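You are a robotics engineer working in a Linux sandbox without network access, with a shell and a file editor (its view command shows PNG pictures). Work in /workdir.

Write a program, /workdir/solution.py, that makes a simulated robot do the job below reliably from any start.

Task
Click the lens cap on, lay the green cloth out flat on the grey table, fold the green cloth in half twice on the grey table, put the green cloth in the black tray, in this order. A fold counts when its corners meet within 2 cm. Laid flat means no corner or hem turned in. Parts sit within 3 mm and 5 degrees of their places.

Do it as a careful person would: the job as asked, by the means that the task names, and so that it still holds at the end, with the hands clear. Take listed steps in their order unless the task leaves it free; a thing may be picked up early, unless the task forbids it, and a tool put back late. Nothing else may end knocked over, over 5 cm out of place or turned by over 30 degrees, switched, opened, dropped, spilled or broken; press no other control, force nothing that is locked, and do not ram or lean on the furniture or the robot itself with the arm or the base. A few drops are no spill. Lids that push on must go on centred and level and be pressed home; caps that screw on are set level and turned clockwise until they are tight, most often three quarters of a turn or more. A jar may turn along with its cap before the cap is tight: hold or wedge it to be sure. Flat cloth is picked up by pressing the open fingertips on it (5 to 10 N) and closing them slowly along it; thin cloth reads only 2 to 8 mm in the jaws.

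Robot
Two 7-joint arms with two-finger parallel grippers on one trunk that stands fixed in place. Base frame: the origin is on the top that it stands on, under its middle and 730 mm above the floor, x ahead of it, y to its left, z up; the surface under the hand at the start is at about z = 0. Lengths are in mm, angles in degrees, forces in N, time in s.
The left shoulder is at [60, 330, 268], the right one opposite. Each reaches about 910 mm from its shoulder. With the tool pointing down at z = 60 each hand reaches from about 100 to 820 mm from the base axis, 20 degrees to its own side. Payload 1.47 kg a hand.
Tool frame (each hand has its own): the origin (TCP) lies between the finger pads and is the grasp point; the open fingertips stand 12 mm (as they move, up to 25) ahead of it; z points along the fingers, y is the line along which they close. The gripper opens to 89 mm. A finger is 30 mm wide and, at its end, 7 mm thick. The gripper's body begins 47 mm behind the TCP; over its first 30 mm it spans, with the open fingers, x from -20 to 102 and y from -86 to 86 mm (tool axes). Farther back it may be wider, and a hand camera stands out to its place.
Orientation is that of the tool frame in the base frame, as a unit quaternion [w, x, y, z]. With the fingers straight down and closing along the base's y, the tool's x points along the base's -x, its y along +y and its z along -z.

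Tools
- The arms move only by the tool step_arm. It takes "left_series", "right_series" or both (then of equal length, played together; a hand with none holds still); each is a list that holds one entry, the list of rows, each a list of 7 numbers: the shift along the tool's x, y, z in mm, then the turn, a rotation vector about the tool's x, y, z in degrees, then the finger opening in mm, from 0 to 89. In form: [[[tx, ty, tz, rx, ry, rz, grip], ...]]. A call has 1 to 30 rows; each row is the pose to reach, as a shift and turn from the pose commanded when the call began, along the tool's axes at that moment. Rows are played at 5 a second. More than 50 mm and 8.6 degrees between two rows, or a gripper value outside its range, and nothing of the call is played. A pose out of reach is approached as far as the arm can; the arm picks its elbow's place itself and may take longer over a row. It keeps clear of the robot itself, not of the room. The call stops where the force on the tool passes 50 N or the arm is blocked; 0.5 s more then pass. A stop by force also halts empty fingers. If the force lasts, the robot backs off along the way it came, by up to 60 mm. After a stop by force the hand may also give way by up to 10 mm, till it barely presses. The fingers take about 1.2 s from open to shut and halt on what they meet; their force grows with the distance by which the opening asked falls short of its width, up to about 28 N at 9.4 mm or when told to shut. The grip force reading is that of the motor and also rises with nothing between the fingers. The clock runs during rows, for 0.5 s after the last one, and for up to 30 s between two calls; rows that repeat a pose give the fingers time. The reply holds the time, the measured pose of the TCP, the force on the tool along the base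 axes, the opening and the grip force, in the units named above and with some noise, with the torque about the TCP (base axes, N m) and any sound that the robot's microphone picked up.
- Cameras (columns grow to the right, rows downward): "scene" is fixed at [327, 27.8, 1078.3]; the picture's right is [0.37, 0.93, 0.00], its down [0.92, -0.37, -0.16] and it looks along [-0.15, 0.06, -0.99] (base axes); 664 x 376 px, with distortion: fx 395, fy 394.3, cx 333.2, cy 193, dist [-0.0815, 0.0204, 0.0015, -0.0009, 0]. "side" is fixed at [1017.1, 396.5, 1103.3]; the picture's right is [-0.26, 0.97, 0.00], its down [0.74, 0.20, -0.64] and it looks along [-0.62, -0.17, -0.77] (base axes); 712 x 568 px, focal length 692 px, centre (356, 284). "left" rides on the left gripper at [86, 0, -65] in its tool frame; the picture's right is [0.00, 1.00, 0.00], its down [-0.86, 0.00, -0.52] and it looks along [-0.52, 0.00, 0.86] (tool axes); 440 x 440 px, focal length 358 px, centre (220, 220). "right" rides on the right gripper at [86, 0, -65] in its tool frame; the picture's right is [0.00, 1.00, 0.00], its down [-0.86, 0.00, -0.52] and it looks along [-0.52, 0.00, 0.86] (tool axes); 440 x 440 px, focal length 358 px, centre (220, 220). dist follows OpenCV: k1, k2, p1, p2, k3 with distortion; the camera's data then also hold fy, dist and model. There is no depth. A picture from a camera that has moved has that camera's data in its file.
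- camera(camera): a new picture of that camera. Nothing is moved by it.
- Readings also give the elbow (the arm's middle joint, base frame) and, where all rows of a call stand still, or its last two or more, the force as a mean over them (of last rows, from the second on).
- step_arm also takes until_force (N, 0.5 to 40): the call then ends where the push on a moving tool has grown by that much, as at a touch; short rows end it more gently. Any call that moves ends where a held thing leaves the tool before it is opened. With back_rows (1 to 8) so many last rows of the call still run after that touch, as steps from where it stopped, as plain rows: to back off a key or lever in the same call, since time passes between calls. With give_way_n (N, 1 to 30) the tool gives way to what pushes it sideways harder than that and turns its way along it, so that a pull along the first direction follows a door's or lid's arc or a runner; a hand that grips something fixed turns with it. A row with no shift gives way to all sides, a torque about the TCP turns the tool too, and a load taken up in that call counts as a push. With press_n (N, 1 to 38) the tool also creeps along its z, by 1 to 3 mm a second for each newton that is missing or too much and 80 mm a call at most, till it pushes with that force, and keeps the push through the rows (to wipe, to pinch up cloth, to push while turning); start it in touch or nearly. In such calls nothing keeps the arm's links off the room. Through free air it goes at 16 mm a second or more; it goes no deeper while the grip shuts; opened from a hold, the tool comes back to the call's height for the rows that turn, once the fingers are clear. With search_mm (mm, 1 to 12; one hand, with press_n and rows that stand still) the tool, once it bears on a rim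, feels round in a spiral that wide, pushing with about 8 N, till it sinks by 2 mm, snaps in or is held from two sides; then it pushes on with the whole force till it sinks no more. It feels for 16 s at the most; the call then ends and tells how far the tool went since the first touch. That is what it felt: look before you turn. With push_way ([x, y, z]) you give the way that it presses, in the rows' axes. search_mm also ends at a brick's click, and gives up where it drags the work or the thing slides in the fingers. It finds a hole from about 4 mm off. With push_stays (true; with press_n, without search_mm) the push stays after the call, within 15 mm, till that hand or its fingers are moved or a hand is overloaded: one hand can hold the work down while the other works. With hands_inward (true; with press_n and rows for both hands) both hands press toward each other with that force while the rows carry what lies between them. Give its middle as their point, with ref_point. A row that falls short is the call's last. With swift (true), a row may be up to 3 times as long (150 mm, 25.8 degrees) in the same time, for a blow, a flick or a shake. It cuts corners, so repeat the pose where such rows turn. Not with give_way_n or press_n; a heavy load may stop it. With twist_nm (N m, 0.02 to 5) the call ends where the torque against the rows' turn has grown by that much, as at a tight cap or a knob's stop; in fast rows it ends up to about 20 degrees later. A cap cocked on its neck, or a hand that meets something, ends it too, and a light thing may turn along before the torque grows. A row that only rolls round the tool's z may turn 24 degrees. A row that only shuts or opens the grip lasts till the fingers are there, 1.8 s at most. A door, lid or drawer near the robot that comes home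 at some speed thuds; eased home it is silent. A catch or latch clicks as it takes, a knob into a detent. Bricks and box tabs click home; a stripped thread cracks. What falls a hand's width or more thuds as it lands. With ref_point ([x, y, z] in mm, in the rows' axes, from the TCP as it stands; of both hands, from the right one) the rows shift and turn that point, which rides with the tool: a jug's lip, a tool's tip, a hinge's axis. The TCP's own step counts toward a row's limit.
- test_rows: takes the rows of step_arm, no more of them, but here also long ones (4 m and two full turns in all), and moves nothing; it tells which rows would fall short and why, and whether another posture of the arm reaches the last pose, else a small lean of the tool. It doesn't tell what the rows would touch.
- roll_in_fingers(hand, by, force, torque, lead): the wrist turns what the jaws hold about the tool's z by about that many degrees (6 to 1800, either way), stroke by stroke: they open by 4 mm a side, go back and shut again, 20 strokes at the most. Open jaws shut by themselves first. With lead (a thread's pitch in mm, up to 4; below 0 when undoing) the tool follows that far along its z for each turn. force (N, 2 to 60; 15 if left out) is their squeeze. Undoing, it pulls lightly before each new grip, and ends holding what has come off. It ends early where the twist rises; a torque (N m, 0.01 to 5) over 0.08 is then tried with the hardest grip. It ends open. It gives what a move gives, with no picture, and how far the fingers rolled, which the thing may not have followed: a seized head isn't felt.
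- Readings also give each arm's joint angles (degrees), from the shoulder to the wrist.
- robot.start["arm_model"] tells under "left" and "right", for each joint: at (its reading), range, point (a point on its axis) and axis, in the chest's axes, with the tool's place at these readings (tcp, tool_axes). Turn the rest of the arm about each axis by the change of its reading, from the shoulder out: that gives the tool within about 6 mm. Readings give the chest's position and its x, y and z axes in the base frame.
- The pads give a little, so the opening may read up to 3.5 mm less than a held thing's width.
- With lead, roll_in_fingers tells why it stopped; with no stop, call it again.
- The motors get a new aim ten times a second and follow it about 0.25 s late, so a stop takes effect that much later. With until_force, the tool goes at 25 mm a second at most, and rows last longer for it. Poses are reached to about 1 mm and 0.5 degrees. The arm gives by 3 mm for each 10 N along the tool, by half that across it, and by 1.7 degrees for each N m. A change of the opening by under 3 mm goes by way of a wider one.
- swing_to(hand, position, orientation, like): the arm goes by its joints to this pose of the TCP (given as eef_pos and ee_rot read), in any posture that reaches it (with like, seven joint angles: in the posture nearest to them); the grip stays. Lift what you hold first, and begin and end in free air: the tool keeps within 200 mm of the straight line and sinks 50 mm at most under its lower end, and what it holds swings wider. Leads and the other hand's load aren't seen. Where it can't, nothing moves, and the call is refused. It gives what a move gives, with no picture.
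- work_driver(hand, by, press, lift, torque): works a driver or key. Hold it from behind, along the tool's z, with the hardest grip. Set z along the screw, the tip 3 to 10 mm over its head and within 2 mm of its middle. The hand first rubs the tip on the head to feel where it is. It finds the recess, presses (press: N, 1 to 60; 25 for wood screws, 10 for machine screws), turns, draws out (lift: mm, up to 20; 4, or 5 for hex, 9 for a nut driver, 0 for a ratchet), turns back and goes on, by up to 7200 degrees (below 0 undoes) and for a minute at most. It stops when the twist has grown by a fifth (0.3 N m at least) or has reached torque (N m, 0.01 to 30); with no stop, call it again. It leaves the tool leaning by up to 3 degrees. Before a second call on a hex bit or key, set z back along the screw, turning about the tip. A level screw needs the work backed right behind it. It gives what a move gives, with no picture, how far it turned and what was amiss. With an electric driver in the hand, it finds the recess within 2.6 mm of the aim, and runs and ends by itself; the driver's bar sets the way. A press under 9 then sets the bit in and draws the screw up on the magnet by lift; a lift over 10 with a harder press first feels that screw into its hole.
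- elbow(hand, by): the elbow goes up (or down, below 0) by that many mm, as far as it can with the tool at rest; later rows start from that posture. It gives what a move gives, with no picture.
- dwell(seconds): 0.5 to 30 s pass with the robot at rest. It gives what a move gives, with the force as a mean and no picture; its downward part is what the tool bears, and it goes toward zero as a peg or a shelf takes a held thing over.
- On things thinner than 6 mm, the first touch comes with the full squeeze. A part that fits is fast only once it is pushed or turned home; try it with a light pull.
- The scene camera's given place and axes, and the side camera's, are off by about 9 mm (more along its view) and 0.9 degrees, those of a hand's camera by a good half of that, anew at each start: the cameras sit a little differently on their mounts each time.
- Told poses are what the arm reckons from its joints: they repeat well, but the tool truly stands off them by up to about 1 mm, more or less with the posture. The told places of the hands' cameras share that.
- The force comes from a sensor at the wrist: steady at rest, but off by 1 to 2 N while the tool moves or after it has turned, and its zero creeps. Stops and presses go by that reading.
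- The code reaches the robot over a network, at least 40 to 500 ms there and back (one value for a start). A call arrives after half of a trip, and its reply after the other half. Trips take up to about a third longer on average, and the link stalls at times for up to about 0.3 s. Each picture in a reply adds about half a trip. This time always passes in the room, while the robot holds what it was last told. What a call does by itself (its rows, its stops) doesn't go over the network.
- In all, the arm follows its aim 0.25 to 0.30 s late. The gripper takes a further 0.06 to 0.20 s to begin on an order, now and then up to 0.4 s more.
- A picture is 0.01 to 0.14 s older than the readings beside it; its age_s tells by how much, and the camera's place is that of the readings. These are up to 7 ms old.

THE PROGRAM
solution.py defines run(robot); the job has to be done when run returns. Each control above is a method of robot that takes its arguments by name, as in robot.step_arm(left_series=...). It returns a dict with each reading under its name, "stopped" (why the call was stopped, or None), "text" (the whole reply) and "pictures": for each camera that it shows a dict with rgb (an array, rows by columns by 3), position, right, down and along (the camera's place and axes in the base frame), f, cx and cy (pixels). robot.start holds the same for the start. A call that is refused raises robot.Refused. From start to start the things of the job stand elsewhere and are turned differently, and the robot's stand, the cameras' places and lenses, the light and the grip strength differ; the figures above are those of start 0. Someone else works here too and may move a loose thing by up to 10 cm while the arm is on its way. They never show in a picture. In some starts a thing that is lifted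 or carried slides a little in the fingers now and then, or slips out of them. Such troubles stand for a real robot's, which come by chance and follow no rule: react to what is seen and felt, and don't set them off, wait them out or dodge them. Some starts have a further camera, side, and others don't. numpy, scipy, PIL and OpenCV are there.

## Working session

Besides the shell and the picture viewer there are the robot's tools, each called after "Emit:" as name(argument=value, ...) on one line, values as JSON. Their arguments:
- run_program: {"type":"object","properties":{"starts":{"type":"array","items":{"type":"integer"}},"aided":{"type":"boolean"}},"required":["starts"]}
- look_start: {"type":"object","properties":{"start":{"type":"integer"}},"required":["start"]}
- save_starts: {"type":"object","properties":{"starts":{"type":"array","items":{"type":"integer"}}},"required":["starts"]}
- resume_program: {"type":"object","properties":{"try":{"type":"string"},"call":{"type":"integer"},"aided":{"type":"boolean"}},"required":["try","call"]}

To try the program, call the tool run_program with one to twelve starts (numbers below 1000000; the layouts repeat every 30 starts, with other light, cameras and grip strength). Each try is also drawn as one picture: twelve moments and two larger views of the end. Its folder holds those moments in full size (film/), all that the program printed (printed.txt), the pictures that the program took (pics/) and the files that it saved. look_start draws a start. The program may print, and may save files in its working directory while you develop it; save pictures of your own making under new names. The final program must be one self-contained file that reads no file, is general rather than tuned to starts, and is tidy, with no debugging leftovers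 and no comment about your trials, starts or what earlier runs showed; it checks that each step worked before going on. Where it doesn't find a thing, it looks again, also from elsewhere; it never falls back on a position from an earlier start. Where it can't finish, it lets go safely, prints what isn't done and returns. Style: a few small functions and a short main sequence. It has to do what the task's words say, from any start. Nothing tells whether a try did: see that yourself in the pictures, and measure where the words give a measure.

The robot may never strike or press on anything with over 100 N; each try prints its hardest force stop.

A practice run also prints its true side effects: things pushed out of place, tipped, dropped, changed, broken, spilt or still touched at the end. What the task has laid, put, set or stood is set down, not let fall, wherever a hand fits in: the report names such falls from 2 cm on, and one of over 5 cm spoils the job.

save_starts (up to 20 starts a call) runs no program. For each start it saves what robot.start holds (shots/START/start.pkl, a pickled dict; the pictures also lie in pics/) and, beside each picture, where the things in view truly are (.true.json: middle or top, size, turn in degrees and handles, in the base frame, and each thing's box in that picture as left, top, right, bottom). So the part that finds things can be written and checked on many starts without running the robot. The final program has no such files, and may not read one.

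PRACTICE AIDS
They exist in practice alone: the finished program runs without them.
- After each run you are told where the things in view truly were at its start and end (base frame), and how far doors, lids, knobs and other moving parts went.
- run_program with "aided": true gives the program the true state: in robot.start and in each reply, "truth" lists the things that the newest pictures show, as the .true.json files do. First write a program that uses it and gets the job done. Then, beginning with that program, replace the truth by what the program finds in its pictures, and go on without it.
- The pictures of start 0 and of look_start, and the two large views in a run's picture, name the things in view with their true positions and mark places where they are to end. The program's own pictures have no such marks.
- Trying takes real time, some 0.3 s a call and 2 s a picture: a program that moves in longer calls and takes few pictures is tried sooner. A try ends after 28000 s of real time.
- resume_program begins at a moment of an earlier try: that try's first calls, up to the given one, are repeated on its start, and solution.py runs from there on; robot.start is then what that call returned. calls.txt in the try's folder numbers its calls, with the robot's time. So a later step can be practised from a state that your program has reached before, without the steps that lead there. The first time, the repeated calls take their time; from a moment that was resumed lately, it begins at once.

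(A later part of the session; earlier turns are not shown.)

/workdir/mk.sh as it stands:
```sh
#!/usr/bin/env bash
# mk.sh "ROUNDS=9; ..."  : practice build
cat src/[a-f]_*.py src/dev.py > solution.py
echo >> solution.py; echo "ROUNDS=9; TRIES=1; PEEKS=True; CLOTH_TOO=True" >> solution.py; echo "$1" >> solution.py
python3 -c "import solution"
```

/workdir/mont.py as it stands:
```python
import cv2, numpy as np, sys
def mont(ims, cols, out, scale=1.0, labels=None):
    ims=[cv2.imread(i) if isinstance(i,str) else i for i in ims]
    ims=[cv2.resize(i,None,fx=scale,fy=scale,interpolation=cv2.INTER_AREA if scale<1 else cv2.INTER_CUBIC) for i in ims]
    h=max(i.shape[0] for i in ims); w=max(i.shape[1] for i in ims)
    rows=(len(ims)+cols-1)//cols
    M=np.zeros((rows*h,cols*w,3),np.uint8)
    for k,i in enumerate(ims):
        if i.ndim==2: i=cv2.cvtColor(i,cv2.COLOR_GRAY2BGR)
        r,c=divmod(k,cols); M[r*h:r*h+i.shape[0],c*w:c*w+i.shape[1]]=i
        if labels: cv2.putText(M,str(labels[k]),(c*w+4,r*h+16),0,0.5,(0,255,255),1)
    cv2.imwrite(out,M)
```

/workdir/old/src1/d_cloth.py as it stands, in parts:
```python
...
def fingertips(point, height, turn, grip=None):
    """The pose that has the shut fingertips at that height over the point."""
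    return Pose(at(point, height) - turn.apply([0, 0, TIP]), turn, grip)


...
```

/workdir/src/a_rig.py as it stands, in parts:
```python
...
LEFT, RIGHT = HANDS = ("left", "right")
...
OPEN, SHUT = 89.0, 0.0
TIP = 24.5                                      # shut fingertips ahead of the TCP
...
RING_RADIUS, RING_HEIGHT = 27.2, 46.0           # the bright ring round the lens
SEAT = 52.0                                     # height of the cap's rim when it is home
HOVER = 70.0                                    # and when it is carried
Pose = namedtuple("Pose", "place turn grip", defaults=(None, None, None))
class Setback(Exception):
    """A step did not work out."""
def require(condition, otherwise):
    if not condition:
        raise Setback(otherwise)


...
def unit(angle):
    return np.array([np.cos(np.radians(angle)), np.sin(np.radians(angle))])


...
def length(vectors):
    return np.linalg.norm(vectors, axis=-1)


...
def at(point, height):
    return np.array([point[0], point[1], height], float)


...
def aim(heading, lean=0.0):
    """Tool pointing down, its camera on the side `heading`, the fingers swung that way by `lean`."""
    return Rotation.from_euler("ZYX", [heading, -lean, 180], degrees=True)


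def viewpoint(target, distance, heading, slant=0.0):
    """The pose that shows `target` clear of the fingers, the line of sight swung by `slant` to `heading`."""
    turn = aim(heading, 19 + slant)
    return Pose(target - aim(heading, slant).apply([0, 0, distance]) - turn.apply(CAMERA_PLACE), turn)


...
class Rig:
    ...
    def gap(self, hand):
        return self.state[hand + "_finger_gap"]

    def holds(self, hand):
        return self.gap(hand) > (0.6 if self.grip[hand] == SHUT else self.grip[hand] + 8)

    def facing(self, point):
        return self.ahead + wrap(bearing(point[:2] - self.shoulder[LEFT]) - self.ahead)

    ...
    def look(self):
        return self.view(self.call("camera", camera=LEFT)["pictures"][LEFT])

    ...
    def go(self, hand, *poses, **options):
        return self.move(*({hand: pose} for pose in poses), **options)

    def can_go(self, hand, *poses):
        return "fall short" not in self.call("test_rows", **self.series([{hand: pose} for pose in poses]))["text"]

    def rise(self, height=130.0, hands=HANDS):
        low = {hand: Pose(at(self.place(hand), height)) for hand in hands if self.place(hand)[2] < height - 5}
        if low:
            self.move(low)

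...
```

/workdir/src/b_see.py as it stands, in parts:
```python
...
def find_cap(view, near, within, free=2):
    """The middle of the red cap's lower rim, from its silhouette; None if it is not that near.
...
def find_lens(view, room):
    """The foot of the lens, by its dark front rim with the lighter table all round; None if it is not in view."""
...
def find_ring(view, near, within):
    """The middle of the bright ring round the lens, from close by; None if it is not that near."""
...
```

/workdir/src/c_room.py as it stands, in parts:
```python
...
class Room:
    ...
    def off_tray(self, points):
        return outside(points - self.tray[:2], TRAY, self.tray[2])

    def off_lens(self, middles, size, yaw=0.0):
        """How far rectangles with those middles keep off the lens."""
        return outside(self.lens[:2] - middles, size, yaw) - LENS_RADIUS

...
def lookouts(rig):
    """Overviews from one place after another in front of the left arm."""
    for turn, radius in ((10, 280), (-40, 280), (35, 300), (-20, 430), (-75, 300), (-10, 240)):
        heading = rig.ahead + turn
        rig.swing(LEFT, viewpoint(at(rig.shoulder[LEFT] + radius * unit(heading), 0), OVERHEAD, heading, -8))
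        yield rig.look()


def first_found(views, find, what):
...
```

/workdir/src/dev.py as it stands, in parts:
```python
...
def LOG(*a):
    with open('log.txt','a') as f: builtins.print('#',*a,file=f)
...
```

```bash
cd /workdir && cat src/e_cloth.py src/f_main.py src/dev.py; cat ed.py lf.sh lg.py md.py
```

```text
# ---------------------------------------------------------------- handling the cloth

class Hold(namedtuple("Hold", "middle line span stance")):
    """A level line with a hand at each end, the left one ahead; `stance` is each hand's turn from the line."""

    def poses(self, height, middle=None, roll=0.0, grip=None):
        """The poses that have the fingertips on the line, taken to that height and middle."""
        middle = self.middle if middle is None else np.array(middle)
        frame = Rotation.from_euler("ZX", [self.line, roll], degrees=True)
        return {hand: Pose(at(middle + SIDE[hand] * self.span / 2 * unit(self.line), height)
                           - (frame * turn).apply([0, 0, TIP]), frame * turn, grip)
                for hand, turn in self.stance.items()}


def hold_between(left, right, stance):
    return Hold((left + right) / 2, bearing(left - right), length(left - right), stance)


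def shifted(rig, hold, shift, grip=None):
    return {hand: Pose(rig.place(hand) + shift, grip=grip) for hand in hold.stance}


def press_on(rig, hold, roll=0.0):
    """Press the open fingertips on the cloth."""
    require(rig.move(hold.poses(110, roll=roll, grip=PINCH)), "the hands can't get over the cloth")
    rig.move(hold.poses(10, roll=roll), step=30)
    require(not rig.state["stopped"], "the hands met something over the cloth")
    rig.move(shifted(rig, hold, 0), least=5, press_n=7)


def carry(rig, *waypoints, step=36.0):
    """Move with the cloth in hand, and make sure that it is still there."""
    rig.move(*waypoints, step=step)
    require(not rig.state["stopped"] and all(map(rig.holds, waypoints[0])), "the cloth is not in the fingers")


def pinch(rig, hold, sweep=6.0, roll=0.0):
    """Close the pressed fingertips slowly along the cloth, while the hands go across their line by `sweep`."""
    press_on(rig, hold, roll)
    rig.move(shifted(rig, hold, at(sweep * unit(hold.line + 90), 0), SHUT), least=12, press_n=7)
    rig.move(shifted(rig, hold, 0), least=2, press_n=3)
    carry(rig, shifted(rig, hold, (0, 0, 35)), step=15)


def lay(rig, hold, end, way, hang, low):
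    """Lay the cloth that hangs that far below the fingertips down along `way`, ending low over `end`."""
    start = end - (hang - low + 40) * unit(way)
    carry(rig, hold.poses(hang + 60, start), hold.poses(hang + 20, start))
    PEEK(rig, 'hung')
    carry(rig, hold.poses(hang - 12, start + 45 * unit(way)), hold.poses(low, end), step=26)


def smooth_out(rig, hold, end, way):
    """Undo the pinch: back up to tip the free hem forward, then spread the fingers as they press and draw on."""
    rig.move(hold.poses(3, end - 18 * unit(way)), least=3)
    rig.move(shifted(rig, hold, 0), least=2, press_n=7)
    rig.move(shifted(rig, hold, at(30 * unit(way), 0), 60), shifted(rig, hold, at(55 * unit(way), 0)),
             least=6, press_n=7)
    rig.rise()


def lay_diagonally(rig, room, hand):
    """Lay the cloth that hangs from one hand down across the free part of the table."""
    middle = room.free_patch(CLOTH)
    end, way = (middle + (110, 95), 39) if hand == LEFT else (middle + (-60, 130), 90)
    hold = Hold(end, way - 90, 0, {hand: aim(0)})
    carry(rig, hold.poses(330, rig.place(hand)[:2]))
    lay(rig, hold, end, way, 368 if hand == LEFT else 260, 22)
    smooth_out(rig, hold, end, way)


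def lift_taut(rig, room, hold):
    """Pinch the cloth up with both hands, and draw it taut in the air along the table; gives the new hold."""
    pinch(rig, hold)
    station = room.free_patch(CLOTH) - (0, 30)
    carry(rig, *(hold._replace(line=(1 - t) * hold.line).poses(110 + 240 * t ** 0.5, (1 - t) * hold.middle + t * station)
                 for t in np.linspace(0.1, 1, 5)))
    hold = hold._replace(middle=station, line=0)
    rig.move(hold._replace(span=min(hold.span + 130, 400)).poses(350), until_force=2)
    tips = [rig.place(hand) + rig.turn(hand).apply([0, 0, TIP]) for hand in HANDS]
    LOG('span', round(hold.span), round(length(tips[0] - tips[1])))
    return hold._replace(span=length(tips[0] - tips[1]) - 5)


def draw_in(rig, room, hold):
    """Lower the hanging cloth beside the table and draw it in over the edge."""
    depth = min(CLOTH, CLOTH ** 2 / (hold.span + 24))
    x, y = room.free_patch(hold.span + 24, depth)
    beside, end = (x, room.edge - 30), np.array([x, y + depth / 2 - 68])
    carry(rig, hold.poses(370, beside, -25), hold.poses(150, beside, -10))
    carry(rig, hold.poses(70, (x, room.edge + 20)), hold.poses(22, end), step=30)
    smooth_out(rig, hold, end, 90)


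def lay_outward(rig, room, hold):
    """Lay the cloth that hangs by one side down toward the table's edge."""
    end = room.free_patch(CLOTH) - (0, CLOTH / 2 - 68)
    lay(rig, hold, end, -90, CLOTH - 60, 22)
    smooth_out(rig, hold, end, -90)


def comb(rig, room, hold):
    """Slide the cloth out by its far side until the near side hangs down and falls open, and slide it back."""
    press_on(rig, hold)
    x, y = room.free_patch(CLOTH)
    height = rig.place(RIGHT)[2] - TIP
    for middle in ((x, room.edge + 150), (x, y + CLOTH / 2 - 36)):
        rig.move(hold._replace(line=0).poses(height, middle), step=14, press_n=7)
        PEEK(rig, 'comb')


def set_down(rig, room):
    """After a setback: lay down what the hands still hold of the cloth, and open them."""
    holding = [hand for hand in HANDS if rig.holds(hand) and rig.place(hand)[2] > 70][:1]
    rig.move({hand: Pose(grip=36) for hand in HANDS if hand not in holding})
    rig.rise()
    if holding == [LEFT]:
        rig.go(RIGHT, rig.rest)
    elif holding:
        rig.go(LEFT, Pose(at(rig.shoulder[LEFT] + (400, -100), 300), aim(0)))
    for hand in holding:
        lay_diagonally(rig, room, hand)


# ---------------------------------------------------------------- spreading the cloth

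def pinch_point(cloth, room, near, line):
    """The point closest to `near` where both fingertips, closing across `line`, land on cloth that lies firm."""
    points = near + grid((-90, -90), (91, 91), 0, 2)[..., :2].reshape(-1, 2)
    points = points[(cloth.cover(points) > 0.5) & (room.off_lens(points, (40, 134), line) > 2)]
    for offset in (-PINCH / 2 - 11, -PINCH / 2, 0, PINCH / 2, PINCH / 2 + 11):
        tip = points[:, None] + np.c_[np.linspace(-14, 14, 15), np.full(15, offset)] @ axes(line)
        firm = (room.margin(tip) > -5) | (room.off_tray(tip) < 0)
        points = points[((cloth.cover(tip) * firm).mean(1) > 0.85) & (abs(room.off_tray(tip) + 5).min(1) > 14)]
    return points[np.argmin(length(points - near))] if len(points) else None


def hold_at_ends(rig, cloth, room, start, end):
    """The hold by both ends of a stretch of the outline; None if the hands can't take it."""
    line = wrap(bearing(end - start) - 35, 180) + 35
    right, left = (pinch_point(cloth, room, place, line) for place in sorted((start, end), key=unit(line).dot))
    if left is None or right is None or length(right - rig.shoulder[RIGHT]) > REACH:
        return None
    if line < min(80, rig.facing(left) + 155):
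        turn, least_span, least_reach = aim(0), 170, 235
    else:
        turn, least_span, least_reach = aim(-180, -8), 240, 200
    hold = hold_between(left, right, {LEFT: turn, RIGHT: aim(0)})
    return hold if hold.span > least_span and least_reach < length(left - rig.shoulder[LEFT]) < REACH else None


def hems(cloth, held_side):
    """(merit, start, end) of the stretches of the outline that look like a free hem, best first."""
    choices = []
    for first, last in permutations(cloth.bends, 2):
        points = cloth.stretch(first, last)
        chord = points[-1] - points[0]
        share, outward = length(chord) / CLOTH, unit(bearing(chord) - 90)
        if 0.68 < share < 1.08:
            worse, better = sorted([cloth.bends[first], cloth.bends[last]])
            bow = abs((points - points[0]) @ outward).max()
            merit = np.interp(share, (0.68, 0.92, 0.97), (0.68, 0.92, 1.2 + cloth.spread)) + better + 0.6 * worse
            choices.append((merit - bow / 35 - 0.7 * (outward @ held_side > 0.8), points[0], points[-1]))
    return sorted(choices, key=lambda choice: -choice[0])


def corner_hold(rig, cloth, room, held_side, random):
    """The left hand's hold on what looks most like a free corner."""
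    def merit(index):
        arm = cloth.outline[index] - cloth.middle
        return cloth.bends[index] + (length(arm) - 0.5 * arm @ held_side) / 300 + random.uniform(0, 0.15)

    for index in sorted(cloth.bends, key=merit, reverse=True):
        corner = cloth.outline[index]
        inward = cloth.outline[length(cloth.outline - corner) < 70].mean(0) - corner
        line = rig.facing(corner) + wrap(bearing(inward) + 90 - rig.facing(corner), 180)
        point = pinch_point(cloth, room, corner, line)
        if point is not None and 235 < length(point - rig.shoulder[LEFT]) < REACH:
            return Hold(point, line, 0, {LEFT: aim(0)})
    raise Setback("the cloth offers no hold")


def spread_once(rig, room, cloth, moves, random):
    """Take the cloth by a hem, or else by a corner, and lay it down anew; gives the name of the move."""
    held_side = np.array({"corner": unit(39), "in": (0, 1), "out": (0, -1)}.get(moves[-1], (0, 0)))
    least = 0.6 if moves[-3:] == ["corner"] * 3 else 1.1
    rolled_up = moves[-1] == "in" and cloth.spread < 0.34
    free = room.off_tray(cloth.middle) > 40 and not rolled_up and moves[-4:] != ["in"] * 4
    for merit, start, end in hems(cloth, held_side)[:12]:
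        hold = hold_at_ends(rig, cloth, room, start, end) if free and merit > least else None
        if hold is None:
            continue
        near_side = (end - start) @ unit(hold.line) > 0
        far_side = not near_side and abs(hold.line) < 20 and length(end - start) > 0.96 * CLOTH
        DEBUG(cloth, hold, f"hem {merit:.2f} {length(end - start):.0f}")
        if far_side and cloth.spread > 0.75 and moves[-1] != "comb":
            comb(rig, room, hold)
            return "comb"
        if near_side and cloth.spread > 0.6:
            lay_outward(rig, room, lift_taut(rig, room, hold))
            return "out"
        draw_in(rig, room, lift_taut(rig, room, hold))
        return "in"
    hold = corner_hold(rig, cloth, room, held_side, random)
    DEBUG(cloth, hold, "corner")
    pinch(rig, hold)
    lay_diagonally(rig, room, LEFT)
    return "corner"


def spread_cloth(rig, room):
    """Work on the cloth until it lies flat as a whole square; gives its outline."""
    random, moves = np.random.default_rng(0), [None]
    for _ in range(ROUNDS):
        cloth = first_found((overview(rig, room, x) for x in (None, 250)), Cloth, "the cloth")
        whole = (0.96 * CLOTH, 1.05 * CLOTH)
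        if cloth.spread > 0.95 and cloth.is_rectangle(whole, whole, 9):
            DEBUG(cloth, None, "flat")
            return cloth
        try:
            moves.append(spread_once(rig, room, cloth, moves, random))
        except Setback as setback:
            print("Trying again:", setback)
            moves.append(None)
            set_down(rig, room)
    DEBUG(Cloth(overview(rig, room)), None, "last")
    raise Setback("the cloth won't lie flat")


# ---------------------------------------------------------------- folding the cloth and putting it away

SIDE_BY_SIDE = {LEFT: aim(0), RIGHT: aim(0)}
LEANING_APART = {LEFT: aim(-180, 8), RIGHT: aim(-180, -22)}     # lets the fingertips come close together


def lay_folded(rig, hold, crease, way, floor=0.0):
    """Lift the cloth by its pinched crease until it hangs, and lay it down along `way`, crease last."""
    hang = CLOTH / 2 - PINCH / 2 + floor
    carry(rig, hold.poses(hang + 60), step=22)
    hold = hold._replace(line=(way + 90) % 180)
    lay(rig, hold, crease - 45 * unit(way), way, hang, floor + 16)
    carry(rig, hold.poses(floor + 10, crease - 28 * unit(way)), step=10)
    PEEK(rig, 'laid')
    rig.move(hold.poses(floor + 10, crease, grip=36), least=4)
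    rig.rise()


def fold_twice(rig, room, cloth):
    """Fold by pinching up both ends of the fold line, so that the halves hang down together."""
    left, right = cloth.side_middles(0)
    inset = 9 * unit(bearing(left - right))
    hold = hold_between(left - inset, right + inset, SIDE_BY_SIDE)
    pinch(rig, hold)
    lay_folded(rig, hold, np.array([room.end - 215, room.edge + 25]), -90)
    cloth = Cloth(overview(rig, room), 5)
    DEBUG(cloth, None, "fold1")
    CHECK(cloth.is_rectangle((145, 168), (300, 326), 10), "the first fold is not even")

    far, near = cloth.side_middles(90)
    inset = 23 * unit(bearing(far - near))
    hold = hold_between(far - inset, near + inset, LEANING_APART)
    pinch(rig, hold)
    lay_folded(rig, hold, np.array([room.end - 160, room.edge + 105]), 0)
    cloth = Cloth(overview(rig, room), 8)
    DEBUG(cloth, None, "fold2")
    CHECK(cloth.is_rectangle((145, 172), (145, 172), 12), "the second fold is not even")
    return cloth


def put_in_tray(rig, room, cloth):
    """Scoop the last crease up against a finger that pins the layers, and lay the cloth in the tray."""
    room.tray = find_tray(overview(rig, room, 300), room.tray)
    crease, hems_side = cloth.side_middles(0)
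    way = bearing(crease - hems_side)
    bite, sweep, roll = [(12, 22, 7), (2, 22, 7), (12, 3, 7)][VARIANT % 3]
    LOG('variant', VARIANT % 3)
    hold = Hold(crease - bite * unit(way), way + 90, 112, LEANING_APART)
    pinch(rig, hold, sweep=sweep, roll=roll)
    PEEK(rig, 'pinched')
    lay_folded(rig, hold, room.tray[:2] - (CLOTH / 4 + 10, 0), 180, TRAY_FLOOR)
    cloth = Cloth(overview(rig, room, 250), 12)
    DEBUG(cloth, None, "tray")
    CHECK(cloth.is_rectangle((145, 172), (145, 172), 12) and room.off_tray(cloth.outline).max() < 0,
          "the cloth doesn't lie neatly in the tray")


# ---------------------------------------------------------------- the job

def persist(tries, step, rig, *arguments, recover=None):
    """Do a step, and after a setback do it again."""
    for remaining in range(tries - 1, -1, -1):
        try:
            return step(rig, *arguments)
        except Setback as setback:
            if not remaining:
                raise
            print("Trying again:", setback)
            if recover:
                recover(rig, *arguments)


def fold_and_put_away(rig, room):
    put_in_tray(rig, room, fold_twice(rig, room, spread_cloth(rig, room)))


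def let_go(rig):
    """Lower what the hands hold until it rests, open them and lift them clear."""
    for hand in filter(rig.holds, HANDS):
        rig.go(hand, Pose(at(rig.place(hand), 30)), until_force=5)
        rig.go(hand, Pose(grip=rig.gap(hand) + 25))
    rig.rise(170)


def run(robot):
    rig = Rig(robot)
    to_do = ["click the cap on", "spread the cloth, fold it and put it in the tray", "slide the tray back"]
    try:
        room = persist(3, explore, rig)
        persist(5, cap_lens, rig, room)
        to_do.pop(0)
        persist(3, park_tray, rig, room, recover=set_down)
        if CLOTH_TOO: persist(TRIES, fold_and_put_away, rig, room, recover=set_down)
        to_do.pop(0)
        persist(3, return_tray, rig, room, recover=set_down)
    except Setback as setback:
        print(f"Gave up, as {setback}. Not done: {'; '.join(to_do)}.")
        let_go(rig)

# ======== practice wrapper
import builtins, pickle, time, traceback
def LOG(*a):
    with open('log.txt','a') as f: builtins.print('#',*a,file=f)
def _w(s):
    with open('log.txt','a') as f: f.write(s+'\n')
print=LOG
_F=Rotation.from_euler('z',-45,degrees=True)
class Spy:
    def __init__(s,r):
        s.r=r; s.start=r.start; s.Refused=r.Refused; s.T={}; s.n=0; s.t0=time.time(); s.see(r.start); s.pic=None
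        global SPY; SPY=s
    def see(s,rep):
        for x in rep.get('truth') or []: s.T[x['name']]=x
    def own(s):
        t=s.T.get('green cloth')
        return (_F.apply(t['own_corners']).round().astype(int).tolist(),t['lies_open'],t['top_z']) if t else None
    def __getattr__(s,name):
        def f(**kw):
            try: rep=getattr(s.r,name)(**kw)
            except s.r.Refused as e:
                _w(f'REFUSED {name} {e}'); raise
            s.n+=1; s.see(rep)
            opt={k:v for k,v in kw.items() if not k.endswith('series') and k not in('position','orientation','like','push_way')}
            hs=[h for h in HANDS if h+'_series' in kw or kw.get('hand')==h]
            if name=='camera':
                s.pic=rep['pictures'][kw['camera']]; _w(f"{s.n} cam {kw['camera']}")
                p=dict(s.pic); p['rgb']=cv2.imencode('.png',np.asarray(p['rgb']))[1]
                pickle.dump((p,dict(s.T),{k:v for k,v in s.last.items() if k not in('pictures','truth','text')}),open(f"p{s.n:03d}_{kw['camera']}.pkl",'wb'))
            elif name!='test_rows':
                s.last=rep
                for h in hs: _w(f"{s.n} [{time.time()-s.t0:.0f}s t={rep['t']}] {h} {_F.apply(rep[h+'_eef_pos']).round(1).tolist()} F {_F.apply(rep[h+'_wrist_force']).round(1).tolist()} T {_F.apply(rep[h+'_ft_torque']).round(2).tolist()} gap {rep[h+'_finger_gap']} {rep[h+'_finger_force']} q {np.round(rep[h+'_joint angles']).astype(int).tolist()} E {_F.apply(rep[h+'_elbow']).round().astype(int).tolist()} {opt or ''}")
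            e=[l for l in rep['text'].split('\n') if not l.startswith(('left_','right_','chest','t:','left joints allow','right joints allow','taken','stops so far','hardest press'))]
            if e: _w(f'{s.n}  >> '+' | '.join(e).replace("the force on the tool changed by as much as was asked; the commanded pose now lies on the row's line, as far along as the tool got","felt"))
            return rep
        return f
def DEBUG(cloth,hold,tag):
    o=SPY.own()
    im=np.nan_to_num(cloth.image)[...,::-1].astype(np.uint8).copy()
    P=lambda p: tuple(np.round(np.array(p[:2])-cloth.origin).astype(int).tolist())
    if hold:
        for h,p in hold.poses(0).items():
            c=(p.place+p.turn.apply([0,0,TIP]))[:2]
            for k in(-28,28): cv2.line(im,P(c+(-15,k)@axes(hold.line)),P(c+(15,k)@axes(hold.line)),(255,0,0) if h==LEFT else (0,0,255),3)
    d=''
    if o:
        for c in o[0]: cv2.circle(im,P(c),6,(0,255,255),1)
        c=np.array(o[0],float)
        if tag.startswith(('fold','tray')): d=np.sort([length(c[i]-c[j]) for i in range(4) for j in range(i)]).round().astype(int).tolist()
    im=im[::-1][100:620].copy()
    cv2.putText(im,f'{SPY.n} {tag} {cloth.spread:.2f}',(60,im.shape[0]-12),0,1.2,(0,255,255),2)
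    cv2.imwrite(f'd{SPY.n:03d}.jpg',im)
    _w(f'CLOTH {SPY.n} t={SPY.last["t"]:.0f} {tag} sp {cloth.spread:.2f} | {o} {d}')
def PEEK(rig,tag):
    if SPY.T and PEEKS:
        rig.call('camera',camera='side' if 'side' in SPY.start['pictures'] else 'scene'); _w(f'PEEK {SPY.n} {tag} {SPY.own()}')
def CHECK(ok,why):
    if not ok: LOG('CHECK FAILS',why)
_run=run
def run(robot):
    global VARIANT
    s=Spy(robot); s.last=robot.start; VARIANT=int(abs(robot.start['right_eef_pos'][2])*10)
    try: _run(s)
    except Exception: LOG('CRASH',traceback.format_exc())
import re
def sub(f,a,b,n=1):
    s=open(f).read(); assert s.count(a)>=1,(f,a); assert n!=1 or s.count(a)==1,('many',a); open(f,'w').write(s.replace(a,b))
def fn(f,name,new):
    """replace a top-level def/class (or method, if name starts with spaces)"""
    s=open(f).read(); ind=len(name)-len(name.lstrip()); p=' '*ind
    m=re.search(rf'^{p}(def|class) {name.strip()}\b.*?(?=^ {{0,{ind}}}\S|\Z)',s,re.S|re.M); assert m,name
    old=m.group(0); tail=old[len(old.rstrip('\n')):]
    open(f,'w').write(s[:m.start()]+(new.strip('\n')+tail if new else '')+s[m.end():])
sed -E 's/\[[0-9]+s t=/[t=/; s/ T \[[^]]*\]//; s/, /,/g' runs/$1_start$2/log.txt | cut -c1-${3:-170}
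import sys,glob,re
run=sys.argv[1]
st=sys.argv[2].split(',') if len(sys.argv)>2 else sorted((d.split('start')[1] for d in glob.glob(f'runs/{run}_*')),key=int)
for s in st:
    print('==',s); g={}
    for l in open(f'runs/{run}_start{s}/log.txt'):
        m=re.search(r'\] (left|right) .* gap (\S+) (\S+)',l)
        if m: g[m[1][0]]=m[2]+'/'+m[3]
        if l.startswith('CLOTH'): print(' ',l[6:].strip().replace(', ',',').replace(' {}',''),*[k+v for k,v in sorted(g.items()) if float(v.split('/')[0])<20])
        elif ('>>' in l and 'taken' not in l) or 'STOP' in l or 'REFUSED' in l or l.startswith('#'): print(' ',l.strip()[:170])
import sys,glob,os
from mont import *
# md.py run scale starts [cols] : debug top views, one row per start
run=sys.argv[1]; sc=float(sys.argv[2])
st=sys.argv[3].split(',') if sys.argv[3]!='all' else sorted((d.split('start')[1] for d in glob.glob(f'runs/{run}_*')),key=int)
rows=[sorted(glob.glob(f'runs/{run}_start{s}/d*.jpg')) for s in st]
cols=int(sys.argv[4]) if len(sys.argv)>4 else max(map(len,rows))
ims=[];lab=[]
for s,fs in zip(st,rows):
    n=-(-len(fs)//cols)*cols
    for i in range(n):
        if i<len(fs):
            im=cv2.imread(fs[i]); im=cv2.resize(im,(440,371),interpolation=cv2.INTER_AREA); ims.append(im); lab.append(s)
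        else: ims.append(np.zeros((371,440,3),np.uint8)); lab.append('')
mont(ims,cols,'v/a.png',sc,lab)
```

```bash
cd /workdir && grep -c "snap" runs/01[34]_*/log.txt | tr '\n' ' '; grep -h -A1 "search_mm" runs/*/log.txt | grep ">>" | cut -c1-260 | head; bash lf.sh 014 15 190 | sed -n 28,70p; bash lf.sh 014 3 190 | sed -n 22,60p
```

```text
runs/013_start0/log.txt:0 runs/013_start11/log.txt:0 runs/013_start13/log.txt:0 runs/013_start14/log.txt:1 runs/013_start15/log.txt:1 runs/013_start18/log.txt:1 runs/013_start2/log.txt:1 runs/013_start25/log.txt:0 runs/013_start28/log.txt:1 runs/013_start3/log.txt:0 runs/013_start4/log.txt:1 runs/013_start6/log.txt:0 runs/014_start0/log.txt:1 runs/014_start11/log.txt:1 runs/014_start14/log.txt:1 runs/014_start15/log.txt:0 runs/014_start16/log.txt:1 runs/014_start2/log.txt:1 runs/014_start22/log.txt:1 runs/014_start24/log.txt:1 runs/014_start25/log.txt:1 runs/014_start3/log.txt:1 runs/014_start6/log.txt:1 runs/014_start7/log.txt:0 51  >> the left tool went since the first touch: [-2.2, -2.7, 0.3]
63  >> the left tool went since the first touch: [-2.3, -2.4, -0.3]
37  >> the left tool went since the first touch: [0.9, -2.4, 0.0]
51  >> the left tool went since the first touch: [0.0, -2.7, 0.0]
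21 cam left
22  >> every row is in reach
23 [t=36.0] left [483.7,147.1,98.7] F [-0.2,0.2,0.0] gap 73.9 0.0 q [-19,-16,-14,155,-4,67,3] E [253,216,564] 
24 cam left
25 [t=37.5] left [483.9,147.0,27.7] F [-0.5,0.1,0.1] gap 73.9 0.0 q [-18,-2,-15,158,-1,51,1] E [317,185,563] 
26 [t=39.0] left [484.0,146.9,28.0] F [-0.2,0.8,0.5] gap 54.8 27.9 q [-18,-2,-15,158,-1,50,1] E [316,186,563] 
27 [t=40.4] left [483.4,147.0,98.5] F [-0.1,0.4,0.2] gap 54.8 5.3 q [-19,-16,-14,155,-4,66,4] E [252,217,564] 
28 [t=44.9] left [173.4,101.8,97.3] F [-0.4,0.4,-0.3] gap 54.8 27.9 q [61,-40,36,168,20,75,-19] E [291,351,518] 
29 cam left
# centre [176.14916152 102.13558034  68.4287342 ] [174.58252751 101.98926422  46.20499791]
30 [t=46.3] left [171.5,100.9,92.1] F [-0.4,0.4,-0.1] gap 54.8 27.4 q [61,-39,37,168,20,73,-18] E [287,345,522] 
31 cam left
# centre [173.29755296 100.66356572  63.88221423] [174.48125603 101.94184894  46.10083255]
32 [t=47.6] left [173.2,102.7,92.0] F [-0.4,0.5,0.0] gap 54.8 27.6 q [61,-40,37,169,20,73,-18] E [288,348,521] 
33 cam left
# centre [175.84205773 102.71441208  63.10593292] [174.5579857  101.83961833  46.18195785]
34 [t=49.0] left [171.1,102.1,91.8] F [-0.1,0.4,-0.4] gap 54.8 27.9 q [61,-39,37,168,20,73,-18] E [288,346,522] 
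35 cam left
# centre [173.10829234 101.72136394  63.7118014 ] [174.52824133 101.89518156  46.37999605]
36 [t=50.4] left [172.7,101.4,91.7] F [-0.1,0.5,-0.2] gap 54.8 28.0 q [61,-39,37,169,20,73,-18] E [288,346,522] 
37 cam left
# centre [175.13114084 101.51896546  62.94260538] [174.34738367 101.7892426   46.34098156]
38 [t=51.8] left [172.5,102.6,91.5] F [0.1,0.6,-0.2] gap 54.8 28.6 q [61,-39,37,169,20,73,-18] E [288,346,521] 
# Trying again: the cap won't line up with the lens
39 [t=52.9] left [172.1,102.4,170.8] F [-0.3,0.4,-0.3] gap 54.8 27.8 q [61,-50,30,160,15,92,-20] E [304,386,491] 
40 [t=54.2] left [166.5,57.8,212.7] F [-0.2,0.8,-0.5] gap 54.8 27.9 q [52,-48,26,153,13,93,-18] E [276,377,500] {'hand': 'left'}
40  >> the left upper arm leant on something,up to 21 N | stopped (left hand): the arm was blocked; the commanded pose is now the measured one
41 cam left
# lens [173. 100.   0.] 0.76 0.76
42 [t=56.4] left [135.1,69.2,160.5] F [-0.2,0.5,-0.2] gap 54.8 28.0 q [53,-28,39,150,12,87,-15] E [257,298,545] 
42  >> the left upper arm leant on something,up to 14 N
43 cam left
44 [t=58.5] left [170.9,100.3,97.7] F [-0.2,0.4,-0.3] gap 54.8 27.9 q [56,-31,41,163,16,76,-16] E [264,310,540] 
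45 cam left
# centre [177.66538528 103.68970501  65.41987814] [174.31667202 101.71843415  46.46736285]
46 [t=59.9] left [167.9,98.4,95.9] F [0.0,0.4,0.1] gap 54.8 27.4 q [55,-29,41,163,16,75,-16] E [261,305,543] 
47 cam left
# centre [174.2308189  101.29662201  64.30909186] [174.24164934 101.48627524  46.38623799]
48 [t=61.7] left [167.7,98.4,88.9] F [-0.4,0.6,-0.1] gap 54.8 27.4 q [55,-28,42,163,16,73,-15] E [259,298,545] {'press_n': 6}
49 [t=63.2] left [167.0,97.4,82.2] F [2.9,-0.4,14.7] gap 54.3 28.1 q [54,-26,43,163,15,71,-14] E [256,290,548] {'press_n': 20}
50 [t=64.7] left [165.7,96.6,77.2] F [1.8,1.9,25.8] gap 54.3 28.3 q [54,-24,43,163,15,70,-14] E [253,281,551] {'press_n': 34}
51 [t=81.6] left [162.1,95.7,77.5] F [0.7,-2.0,7.0] gap 54.3 28.3 q [55,-24,44,163,14,70,-14] E [254,278,552] {'press_n': 34,'search_mm': 3}
51  >> the left tool went since the first touch: [-2.2,-2.7,0.3]
# lens [192. -75.   0.] 0.69 0.08
16 [t=24.2] left [177.8,-123.0,161.7] F [0.4,-0.9,0.6] gap 88.7 0.0 q [47,6,16,122,-1,86,1] E [259,113,555] 
17 cam left
18 [t=27.1] left [514.5,22.6,513.4] F [0.1,-0.2,0.4] gap 88.7 0.1 q [-10,-33,0,101,0,101,0] E [180,259,542] {'hand': 'left'}
19 cam left
20 [t=31.1] left [627.7,126.4,133.1] F [0.5,-0.8,0.7] gap 88.7 0.0 q [-20,13,-15,117,3,83,-2] E [387,155,542] 
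21 cam left
22  >> every row is in reach
23 [t=33.1] left [579.1,133.2,98.2] F [0.6,-0.7,0.4] gap 74.0 0.1 q [-19,1,-15,137,0,66,0] E [334,178,560] 
24 cam left
25 [t=34.4] left [580.5,132.3,34.1] F [-3.5,-3.7,16.5] gap 76.3 6.3 q [-20,11,-15,139,4,55,-4] E [377,158,546] 
26 [t=35.9] left [579.8,133.9,30.0] F [-0.1,-2.2,5.6] gap 42.3 1.3 q [-19,11,-15,139,3,54,-2] E [378,156,545] 
27 [t=37.2] left [578.7,135.1,97.1] F [0.1,-0.4,0.7] gap 39.6 0.1 q [-19,1,-16,138,0,66,0] E [334,178,560] 
# Trying again: the cap is not in the fingers
28 [t=38.4] left [578.7,135.8,170.2] F [0.3,-0.4,0.5] gap 39.6 0.0 q [-19,-6,-15,132,-2,79,2] E [298,196,565] 
29 [t=40.6] left [515.3,23.3,513.3] F [0.0,0.0,0.3] gap 39.6 0.1 q [-9,-34,0,102,0,101,0] E [180,260,541] {'hand': 'left'}
30 cam left
# lens [232. -59.   0.] 0.18 0.08
31 [t=42.6] left [300.8,-99.3,512.9] F [-0.4,0.5,0.2] gap 39.6 0.1 q [40,-34,0,102,0,101,0] E [265,310,541] {'hand': 'left'}
32 cam left
# lens [190. -74.   0.] 0.57 0.09
33 [t=46.6] left [175.9,-119.9,163.2] F [0.5,-0.5,0.9] gap 39.6 0.1 q [47,5,16,122,-1,86,1] E [258,115,555] 
34 cam left
35 [t=48.9] left [514.4,24.7,514.5] F [-0.1,0.0,0.8] gap 39.6 0.0 q [-9,-34,0,101,0,101,0] E [180,260,541] {'hand': 'left'}
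36 cam left
37 [t=52.1] left [645.0,111.6,132.2] F [1.2,-0.9,0.7] gap 39.6 0.1 q [-19,17,-14,112,3,84,-3] E [402,146,534] 
38 cam left
39  >> every row is in reach
40 [t=54.1] left [595.3,122.4,98.4] F [-0.1,-0.4,0.4] gap 73.6 0.1 q [-18,5,-15,133,1,68,-1] E [349,169,556] 
41 cam left
42 [t=55.4] left [598.0,122.1,28.3] F [0.4,-0.5,0.9] gap 73.6 0.0 q [-19,15,-14,135,4,56,-3] E [393,147,538] 
43 [t=56.9] left [597.7,122.1,28.0] F [0.1,-0.6,0.7] gap 54.7 27.6 q [-19,15,-14,135,4,56,-3] E [392,148,538] 
44 [t=58.1] left [596.1,122.2,98.8] F [0.4,-0.5,0.4] gap 54.7 27.9 q [-18,5,-15,133,1,67,-1] E [348,170,556] 
45 [t=62.4] left [190.1,-71.8,97.1] F [0.4,-0.4,0.6] gap 54.7 27.9 q [30,-5,33,144,2,66,-2] E [253,164,564] 
46 cam left
# centre [190.31008824 -70.73425739  66.52201546] [189.97545749 -74.01603174  44.70992173]
47 [t=63.6] left [190.1,-75.0,92.0] F [0.1,-0.5,0.7] gap 54.7 27.8 q [30,-3,33,143,2,65,-2] E [255,156,563] 
48 cam left
# centre [189.89952445 -74.34476014  61.43421361] [189.94154395 -73.96900397  44.28796632]
```

```bash
cd /workdir && bash lf.sh 014 15 150 | sed -n 71,80p; cat tl.py t6.py; grep -h -B1 capped runs/014_*/log.txt | cut -c1-130 | head -30; bash lf.sh 014 3 150 | sed -n 60,70p
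```

```text
52 [t=82.9] left [163.3,97.9,87.8] F [-0.4,0.2,-0.2] gap 54.3 27.9 q [56,-27,42,163,16,73,-14] E [260,293,547] 
53 cam left
# centre [166.74258284  98.3221792   64.28234317] [171.888396   101.80548222  46.28795651]
54 [t=84.4] left [168.3,100.1,86.9] F [-1.3,-0.6,0.9] gap 54.3 27.5 q [56,-28,42,164,16,73,-15] E [261,300,545] 
55 cam left
# centre [171.71917568 100.89682462  63.63790428] [172.00188523 101.86085812  46.65891243]
56 [t=85.8] left [168.3,101.1,87.0] F [0.0,0.1,0.7] gap 54.3 27.8 q [56,-28,42,164,16,73,-15] E [261,300,545] 
57 cam left
# centre [171.28250142 101.83346142  63.55924791] [171.89876897 102.02557297  46.36172676]
58 [t=87.2] left [168.6,101.3,87.3] F [-1.0,0.0,0.7] gap 54.3 27.8 q [56,-28,41,164,16,73,-15] E [262,301,544] 
import pickle,cv2,numpy as np,glob,sys,re
def LOG(*a): pass
for f in ('a_rig','b_see','c_room'): exec(open(f'src/{f}.py').read())
from mont import mont
np.set_printoptions(precision=2,suppress=True,linewidth=200)
F=Rotation.from_euler('z',-45,degrees=True)
def load(f):
    p,T,S=pickle.load(open(f,'rb')); p['rgb']=cv2.imdecode(p['rgb'],1); return p,T,S
def starts(run): return sorted((int(d.split('start')[1]) for d in glob.glob(f'runs/{run}_*')))
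from tl import *
for run in ('013','014'):
  for s in starts(run):
    out=[]
    for f in sorted(glob.glob(f'runs/{run}_start{s}/p*_left.pkl')):
        p,T,S=load(f); v=View(p,F,np.zeros(6))
        if v.place[2]>200: continue
        lens=F.apply(T['camera lens']['centre']); cap=F.apply(T['lens cap']['centre'])-(0,0,8)
        if length(lens[:2]-cap[:2])>12: continue
        r=find_ring(v,lens,20); c=find_cap(v,cap,30,3)
        if r is None or c is None: out.append((r is None,c is None)); continue
        e=(r-c)-(at(lens,46)-cap); A=axes(bearing(v.place-lens))
        out.append(np.r_[A@e[:2],e[2]].round(1).tolist()+([T['lens cap']['tilt']] if T['lens cap']['tilt'] else [])+(['far'] if v.place[2]>150 else []))
    print(run,s,*out[:7])
35 cam left
# capped [314.13659077  63.20454714  52.        ] [313.80194113  64.10944921  45.2949585 ] {'name': 'lens cap', 'centre': [181.0, 
--
33 cam left
# capped [594.21591932  62.66328557  52.        ] [589.61132786  64.34336215  41.84690833] {'name': 'lens cap', 'centre': [367.0, 
--
35 cam left
# capped [431.4155415  215.77227497  52.        ] [427.61006817 214.92625287  43.02949669] {'name': 'lens cap', 'centre': [157.0, 
--
35 cam left
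# capped [264.84028854  75.20057688  52.        ] [265.07785119  77.85293615  43.936559  ] {'name': 'lens cap', 'centre': [135.0, 
--
35 cam left
# capped [262.31508834  69.35502652  52.        ] [262.53077479  71.11610777  44.25306919] {'name': 'lens cap', 'centre': [138.0, 
--
70 cam left
# capped [277.40793997 -30.62854714  52.        ] [277.40330508 -26.17375908  42.11506879] {'name': 'lens cap', 'centre': [214.0, 
--
35 cam left
# capped [284.46608444  13.67780338  52.        ] [284.31279784  15.49340572  44.75337941] {'name': 'lens cap', 'centre': [192.0, 
--
35 cam left
# capped [238.34067872  27.27260143  52.        ] [237.67716416  25.11625961  48.07695886] {'name': 'lens cap', 'centre': [148.0, 
--
54 cam left
# capped [189.50414673 -76.73071872  52.        ] [190.12032536 -74.9662046   44.56429605] {'name': 'lens cap', 'centre': [186.0, 
--
35 cam left
# capped [240.98348669  85.61890714  52.        ] [240.9986612   85.66753325  45.91348636] {'name': 'lens cap', 'centre': [111.0, 
# centre [189.89952445 -74.34476014  61.43421361] [189.94154395 -73.96900397  44.28796632]
49 [t=65.2] left [189.6,-75.4,86.6] F [0.3,-0.7,1.2] gap 54.7 27.7 q [30,-2,33,144,1,64,-1] E [257,152,563] {'press_n': 6}
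50 [t=66.6] left [190.0,-75.2,80.4] F [1.7,5.9,18.2] gap 54.7 28.2 q [30,-1,33,144,0,63,0] E [258,146,562] {'press_n': 20}
50  >> heard: snap
51 [t=68.4] left [190.0,-75.4,75.1] F [0.2,-0.6,0.8] gap 73.6 0.1 q [30,0,33,144,0,61,0] E [259,143,561] 
52 [t=69.5] left [189.6,-75.1,140.3] F [0.1,-0.8,0.9] gap 73.6 0.0 q [30,-10,32,140,4,74,-4] E [247,193,564] 
53 [t=71.3] left [175.3,-120.4,160.4] F [0.6,-0.6,1.0] gap 73.6 0.0 q [30,6,33,122,-2,86,2] E [267,111,555] 
54 cam left
# capped [189.50414673 -76.73071872  52.        ] [190.12032536 -74.9662046   44.56429605] {'name': 'lens cap','centre': [186.0,83.0,60.0],'size': [55
55 [t=74.9] left [377.3,-110.9,511.1] F [-0.4,0.1,0.3] gap 88.7 0.1 q [19,-35,1,106,8,92,-23] E [220,305,537] 
55 [t=74.9] right [42.3,-509.0,299.3] F [-0.3,-0.4,0.1] gap 88.7 0.1 q [0,-29,0,133,0,77,0] E [-259,-206,549] 
```

```bash
cd /workdir && python3 t6.py | grep -o "\[[^][]*far'\]" | tr '\n' ' '; ls runs/014_start3/pics | head -30; grep -n "truth\|Side\|side" runs/014_start3/*.txt | head
```

```text
[-1.2, 0.6, -0.9, 'far'] [-0.7, -0.1, -0.4, 'far'] [-0.3, -0.0, -0.3, 'far'] [-1.0, 0.1, -0.4, 'far'] [-0.4, 0.0, -0.1, 'far'] [-2.0, -0.1, -1.5, 'far'] [-1.4, -0.4, -0.7, 'far'] [-1.2, 0.0, -0.6, 'far'] [-0.9, -0.1, -0.5, 'far'] [0.5, -0.0, 0.7, 'far'] 000_left.json
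000_left.png
000_right.json
000_right.png
000_scene.json
000_scene.png
000_side.json
000_side.png
004_left.json
004_left.png
006_left.json
006_left.png
008_left.json
008_left.png
011_left.json
011_left.png
013_left.json
013_left.png
016_left.json
016_left.png
018_left.json
018_left.png
021_left.json
021_left.png
023_left.json
023_left.png
026_left.json
026_left.png
029_left.json
029_left.png
```

```bash
cd /workdir && cat > src/d_cap.py <<'EOF'
# ---------------------------------------------------------------- the lens cap

def go_round(rig, pose):
    """Take the left hand to a pose in an arc round its shoulder."""
    shoulder = rig.shoulder[LEFT]
    ends = [(length(place[:2] - shoulder), rig.facing(place), place[2], t)
            for t, place in enumerate((rig.place(LEFT), pose.place))]
    turn = Slerp([0, 1], Rotation.concatenate([rig.turn(LEFT), pose.turn]))
    require(rig.go(LEFT, *(Pose(at(shoulder + radius * unit(angle), height), turn(t), pose.grip)
                           for radius, angle, height, t in np.linspace(*ends, 7)[1:])), "the left hand is held up")


def close_look(rig, target):
    go_round(rig, viewpoint(target, 200, rig.facing(target), -52))
    return rig.look()


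def on_cap(foot, heading, lean):
    """The pose that has a cap, standing at `foot`, between the fingertips."""
    turn = aim(heading, lean)
    return Pose(foot + at(-8 * unit(heading), 9) - turn.apply([0, 0, 21.5]), turn)


def raised(pose, by):
    return pose._replace(place=pose.place + (0, 0, by))


def locate_lens(rig, room):
    def find(view):
        foot = find_lens(view, room)
        return None if foot is None else find_ring(close_look(rig, at(foot, RING_HEIGHT)), foot, 25)

    return first_found(lookouts(rig), find, "the lens")


def locate_cap(rig):
    def find(view):
        foot = find_cap(view, at(view.place, 0), 700)
        return None if foot is None else find_cap(close_look(rig, at(foot, 16)), foot, 25)

    return first_found(lookouts(rig), find, "the cap")


def cap_grasp(rig, room, cap, lean):
    """The grasp of the cap that leaves the hand the most room."""
    def room_for_hand(heading):
        return min(room.off_lens(cap[:2] + 45 * unit(heading), (140, 140), heading),
                   max(room.off_tray(cap[:2] + 110 * unit(heading)) - 10, 0), 20) - abs(heading - rig.facing(cap)) / 4

    for heading in sorted(rig.facing(cap) + np.arange(-75, 76, 15), key=room_for_hand, reverse=True):
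        grasp = on_cap(cap, heading, lean)._replace(grip=74)
        if rig.can_go(LEFT, grasp):
            return grasp
    raise Setback("the cap is out of reach")


def held_cap(rig, view):
    """Where the cap sits in the fingers, in the tool frame."""
    cap = find_cap(view, rig.place(LEFT) - (0, 0, 28), 30, free=3)
    require(cap is not None and abs(rig.gap(LEFT) - 54) < 4, "the cap is not in the fingers")
    return rig.turn(LEFT).inv().apply(cap - rig.place(LEFT))


def grip_cap(rig, cap, grasp):
    """Close the fingers on the cap; tells where it sits in them while it still lies level."""
    require(find_cap(rig.look(), cap, 12) is not None, "the cap has been moved")
    rig.go(LEFT, raised(grasp, 22), step=25)
    require(rig.go(LEFT, grasp, until_force=4), "the fingers met something")
    rig.go(LEFT, Pose(grip=40))
    held = held_cap(rig, rig.look())
    LOG('held', held.round(2), (rig.place(LEFT) + rig.turn(LEFT).apply(held) - cap).round(1))
    require(length((rig.place(LEFT) + rig.turn(LEFT).apply(held) - cap)[:2]) < 9, "the cap is gripped off centre")
    return held


def centre_cap(rig, room, held):
    """Bring the cap just over the lens, both seen in the same picture; gives the ring's place."""
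    for tolerance in (0.7, 0.7, 1.0, 1.0, 1.5, 2.0):
        view = rig.look()
        cap, ring = held_cap(rig, view), find_ring(view, room.lens, 20)
        LOG('centre', (cap - held).round(2), ring, SPY.T.get('lens cap', {}).get('tilt'))
        require(length(cap - held) < 2, "the cap has shifted in the fingers")
        require(ring is not None, "the lens is not where it was")
        offset = ring + (0, 0, SEAT - RING_HEIGHT + 11) - rig.place(LEFT) - rig.turn(LEFT).apply(cap)
        if length(offset[:2]) < tolerance:
            return ring
        rig.go(LEFT, Pose(rig.place(LEFT) + offset * (1 - 0.3 / max(length(offset[:2]), 1))), least=2)
    raise Setback("the cap won't line up with the lens")


def press_for_click(rig):
    down = rig.turn(LEFT).inv().apply([0, 0, -1]).tolist()
    for force in (6, 20, 34):
        rig.go(LEFT, Pose(), least=4, push_way=down, press_n=force)
        if "heard: snap" in rig.state["text"]:
            return True
    return False


def set_cap_on(rig, room, held):
    """Press the held cap on the lens; tells whether it clicked, rather than just stuck."""
    ring = centre_cap(rig, room, held)
    over = Pose(rig.place(LEFT))
    if press_for_click(rig):
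        return True
    rig.go(LEFT, raised(over, 10), step=5)
    lifted = find_ring(rig.look(), ring, 20)
    require(lifted is None or lifted[2] > ring[2] + 4, "the cap didn't click")
    rig.go(LEFT, raised(over, -14), step=2, until_force=6)
    return False


def cap_lens(rig, room):
    room.lens, cap = locate_lens(rig, room), locate_cap(rig)
    nearest = length(np.array([cap[:2], room.lens[:2]]) - rig.shoulder[LEFT]).min()
    lean = np.interp(nearest, (100, 170), (-35, -25))       # the wrist needs the room
    grasp, over_lens = cap_grasp(rig, room, cap, lean), on_cap(at(room.lens, HOVER), rig.facing(room.lens), lean)
    go_round(rig, raised(grasp, HOVER))
    try:
        held = grip_cap(rig, cap, grasp)
        rig.rise(over_lens.place[2], [LEFT])
        go_round(rig, over_lens)
        clicked = set_cap_on(rig, room, held)
    except Setback:
        if rig.holds(LEFT) and rig.place(LEFT)[2] > HOVER:
            rig.rise(over_lens.place[2], [LEFT])
            go_round(rig, raised(grasp, HOVER)._replace(grip=None))
            rig.go(LEFT, Pose(grasp.place - (0, 0, 3)), until_force=5)
        raise
    finally:
        rig.go(LEFT, Pose(), Pose(grip=74), least=2)
        rig.rise(over_lens.place[2] + 8, [LEFT])
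    if not clicked:
        rig.go(LEFT, Pose(grip=SHUT))
        rig.go(LEFT, Pose(at(room.lens, SEAT + 28) - over_lens.turn.apply([0, 0, TIP])), least=3)
        press_for_click(rig)
        rig.rise(over_lens.place[2] + 15, [LEFT])
    view = close_look(rig, at(room.lens, RING_HEIGHT))
    cap, ring = find_cap(view, at(room.lens, SEAT), 25, free=3), find_ring(view, room.lens, 20)
    LOG('capped', cap, ring, SPY.T.get('lens cap'), SPY.T.get('camera lens'))
    require(cap is not None and ring is not None and length(cap - ring - (0, 0, SEAT - RING_HEIGHT)) < 4 + 2 * clicked,
            "the cap doesn't sit on the lens")


EOF
bash mk.sh ""
```

```text
(no output)
```

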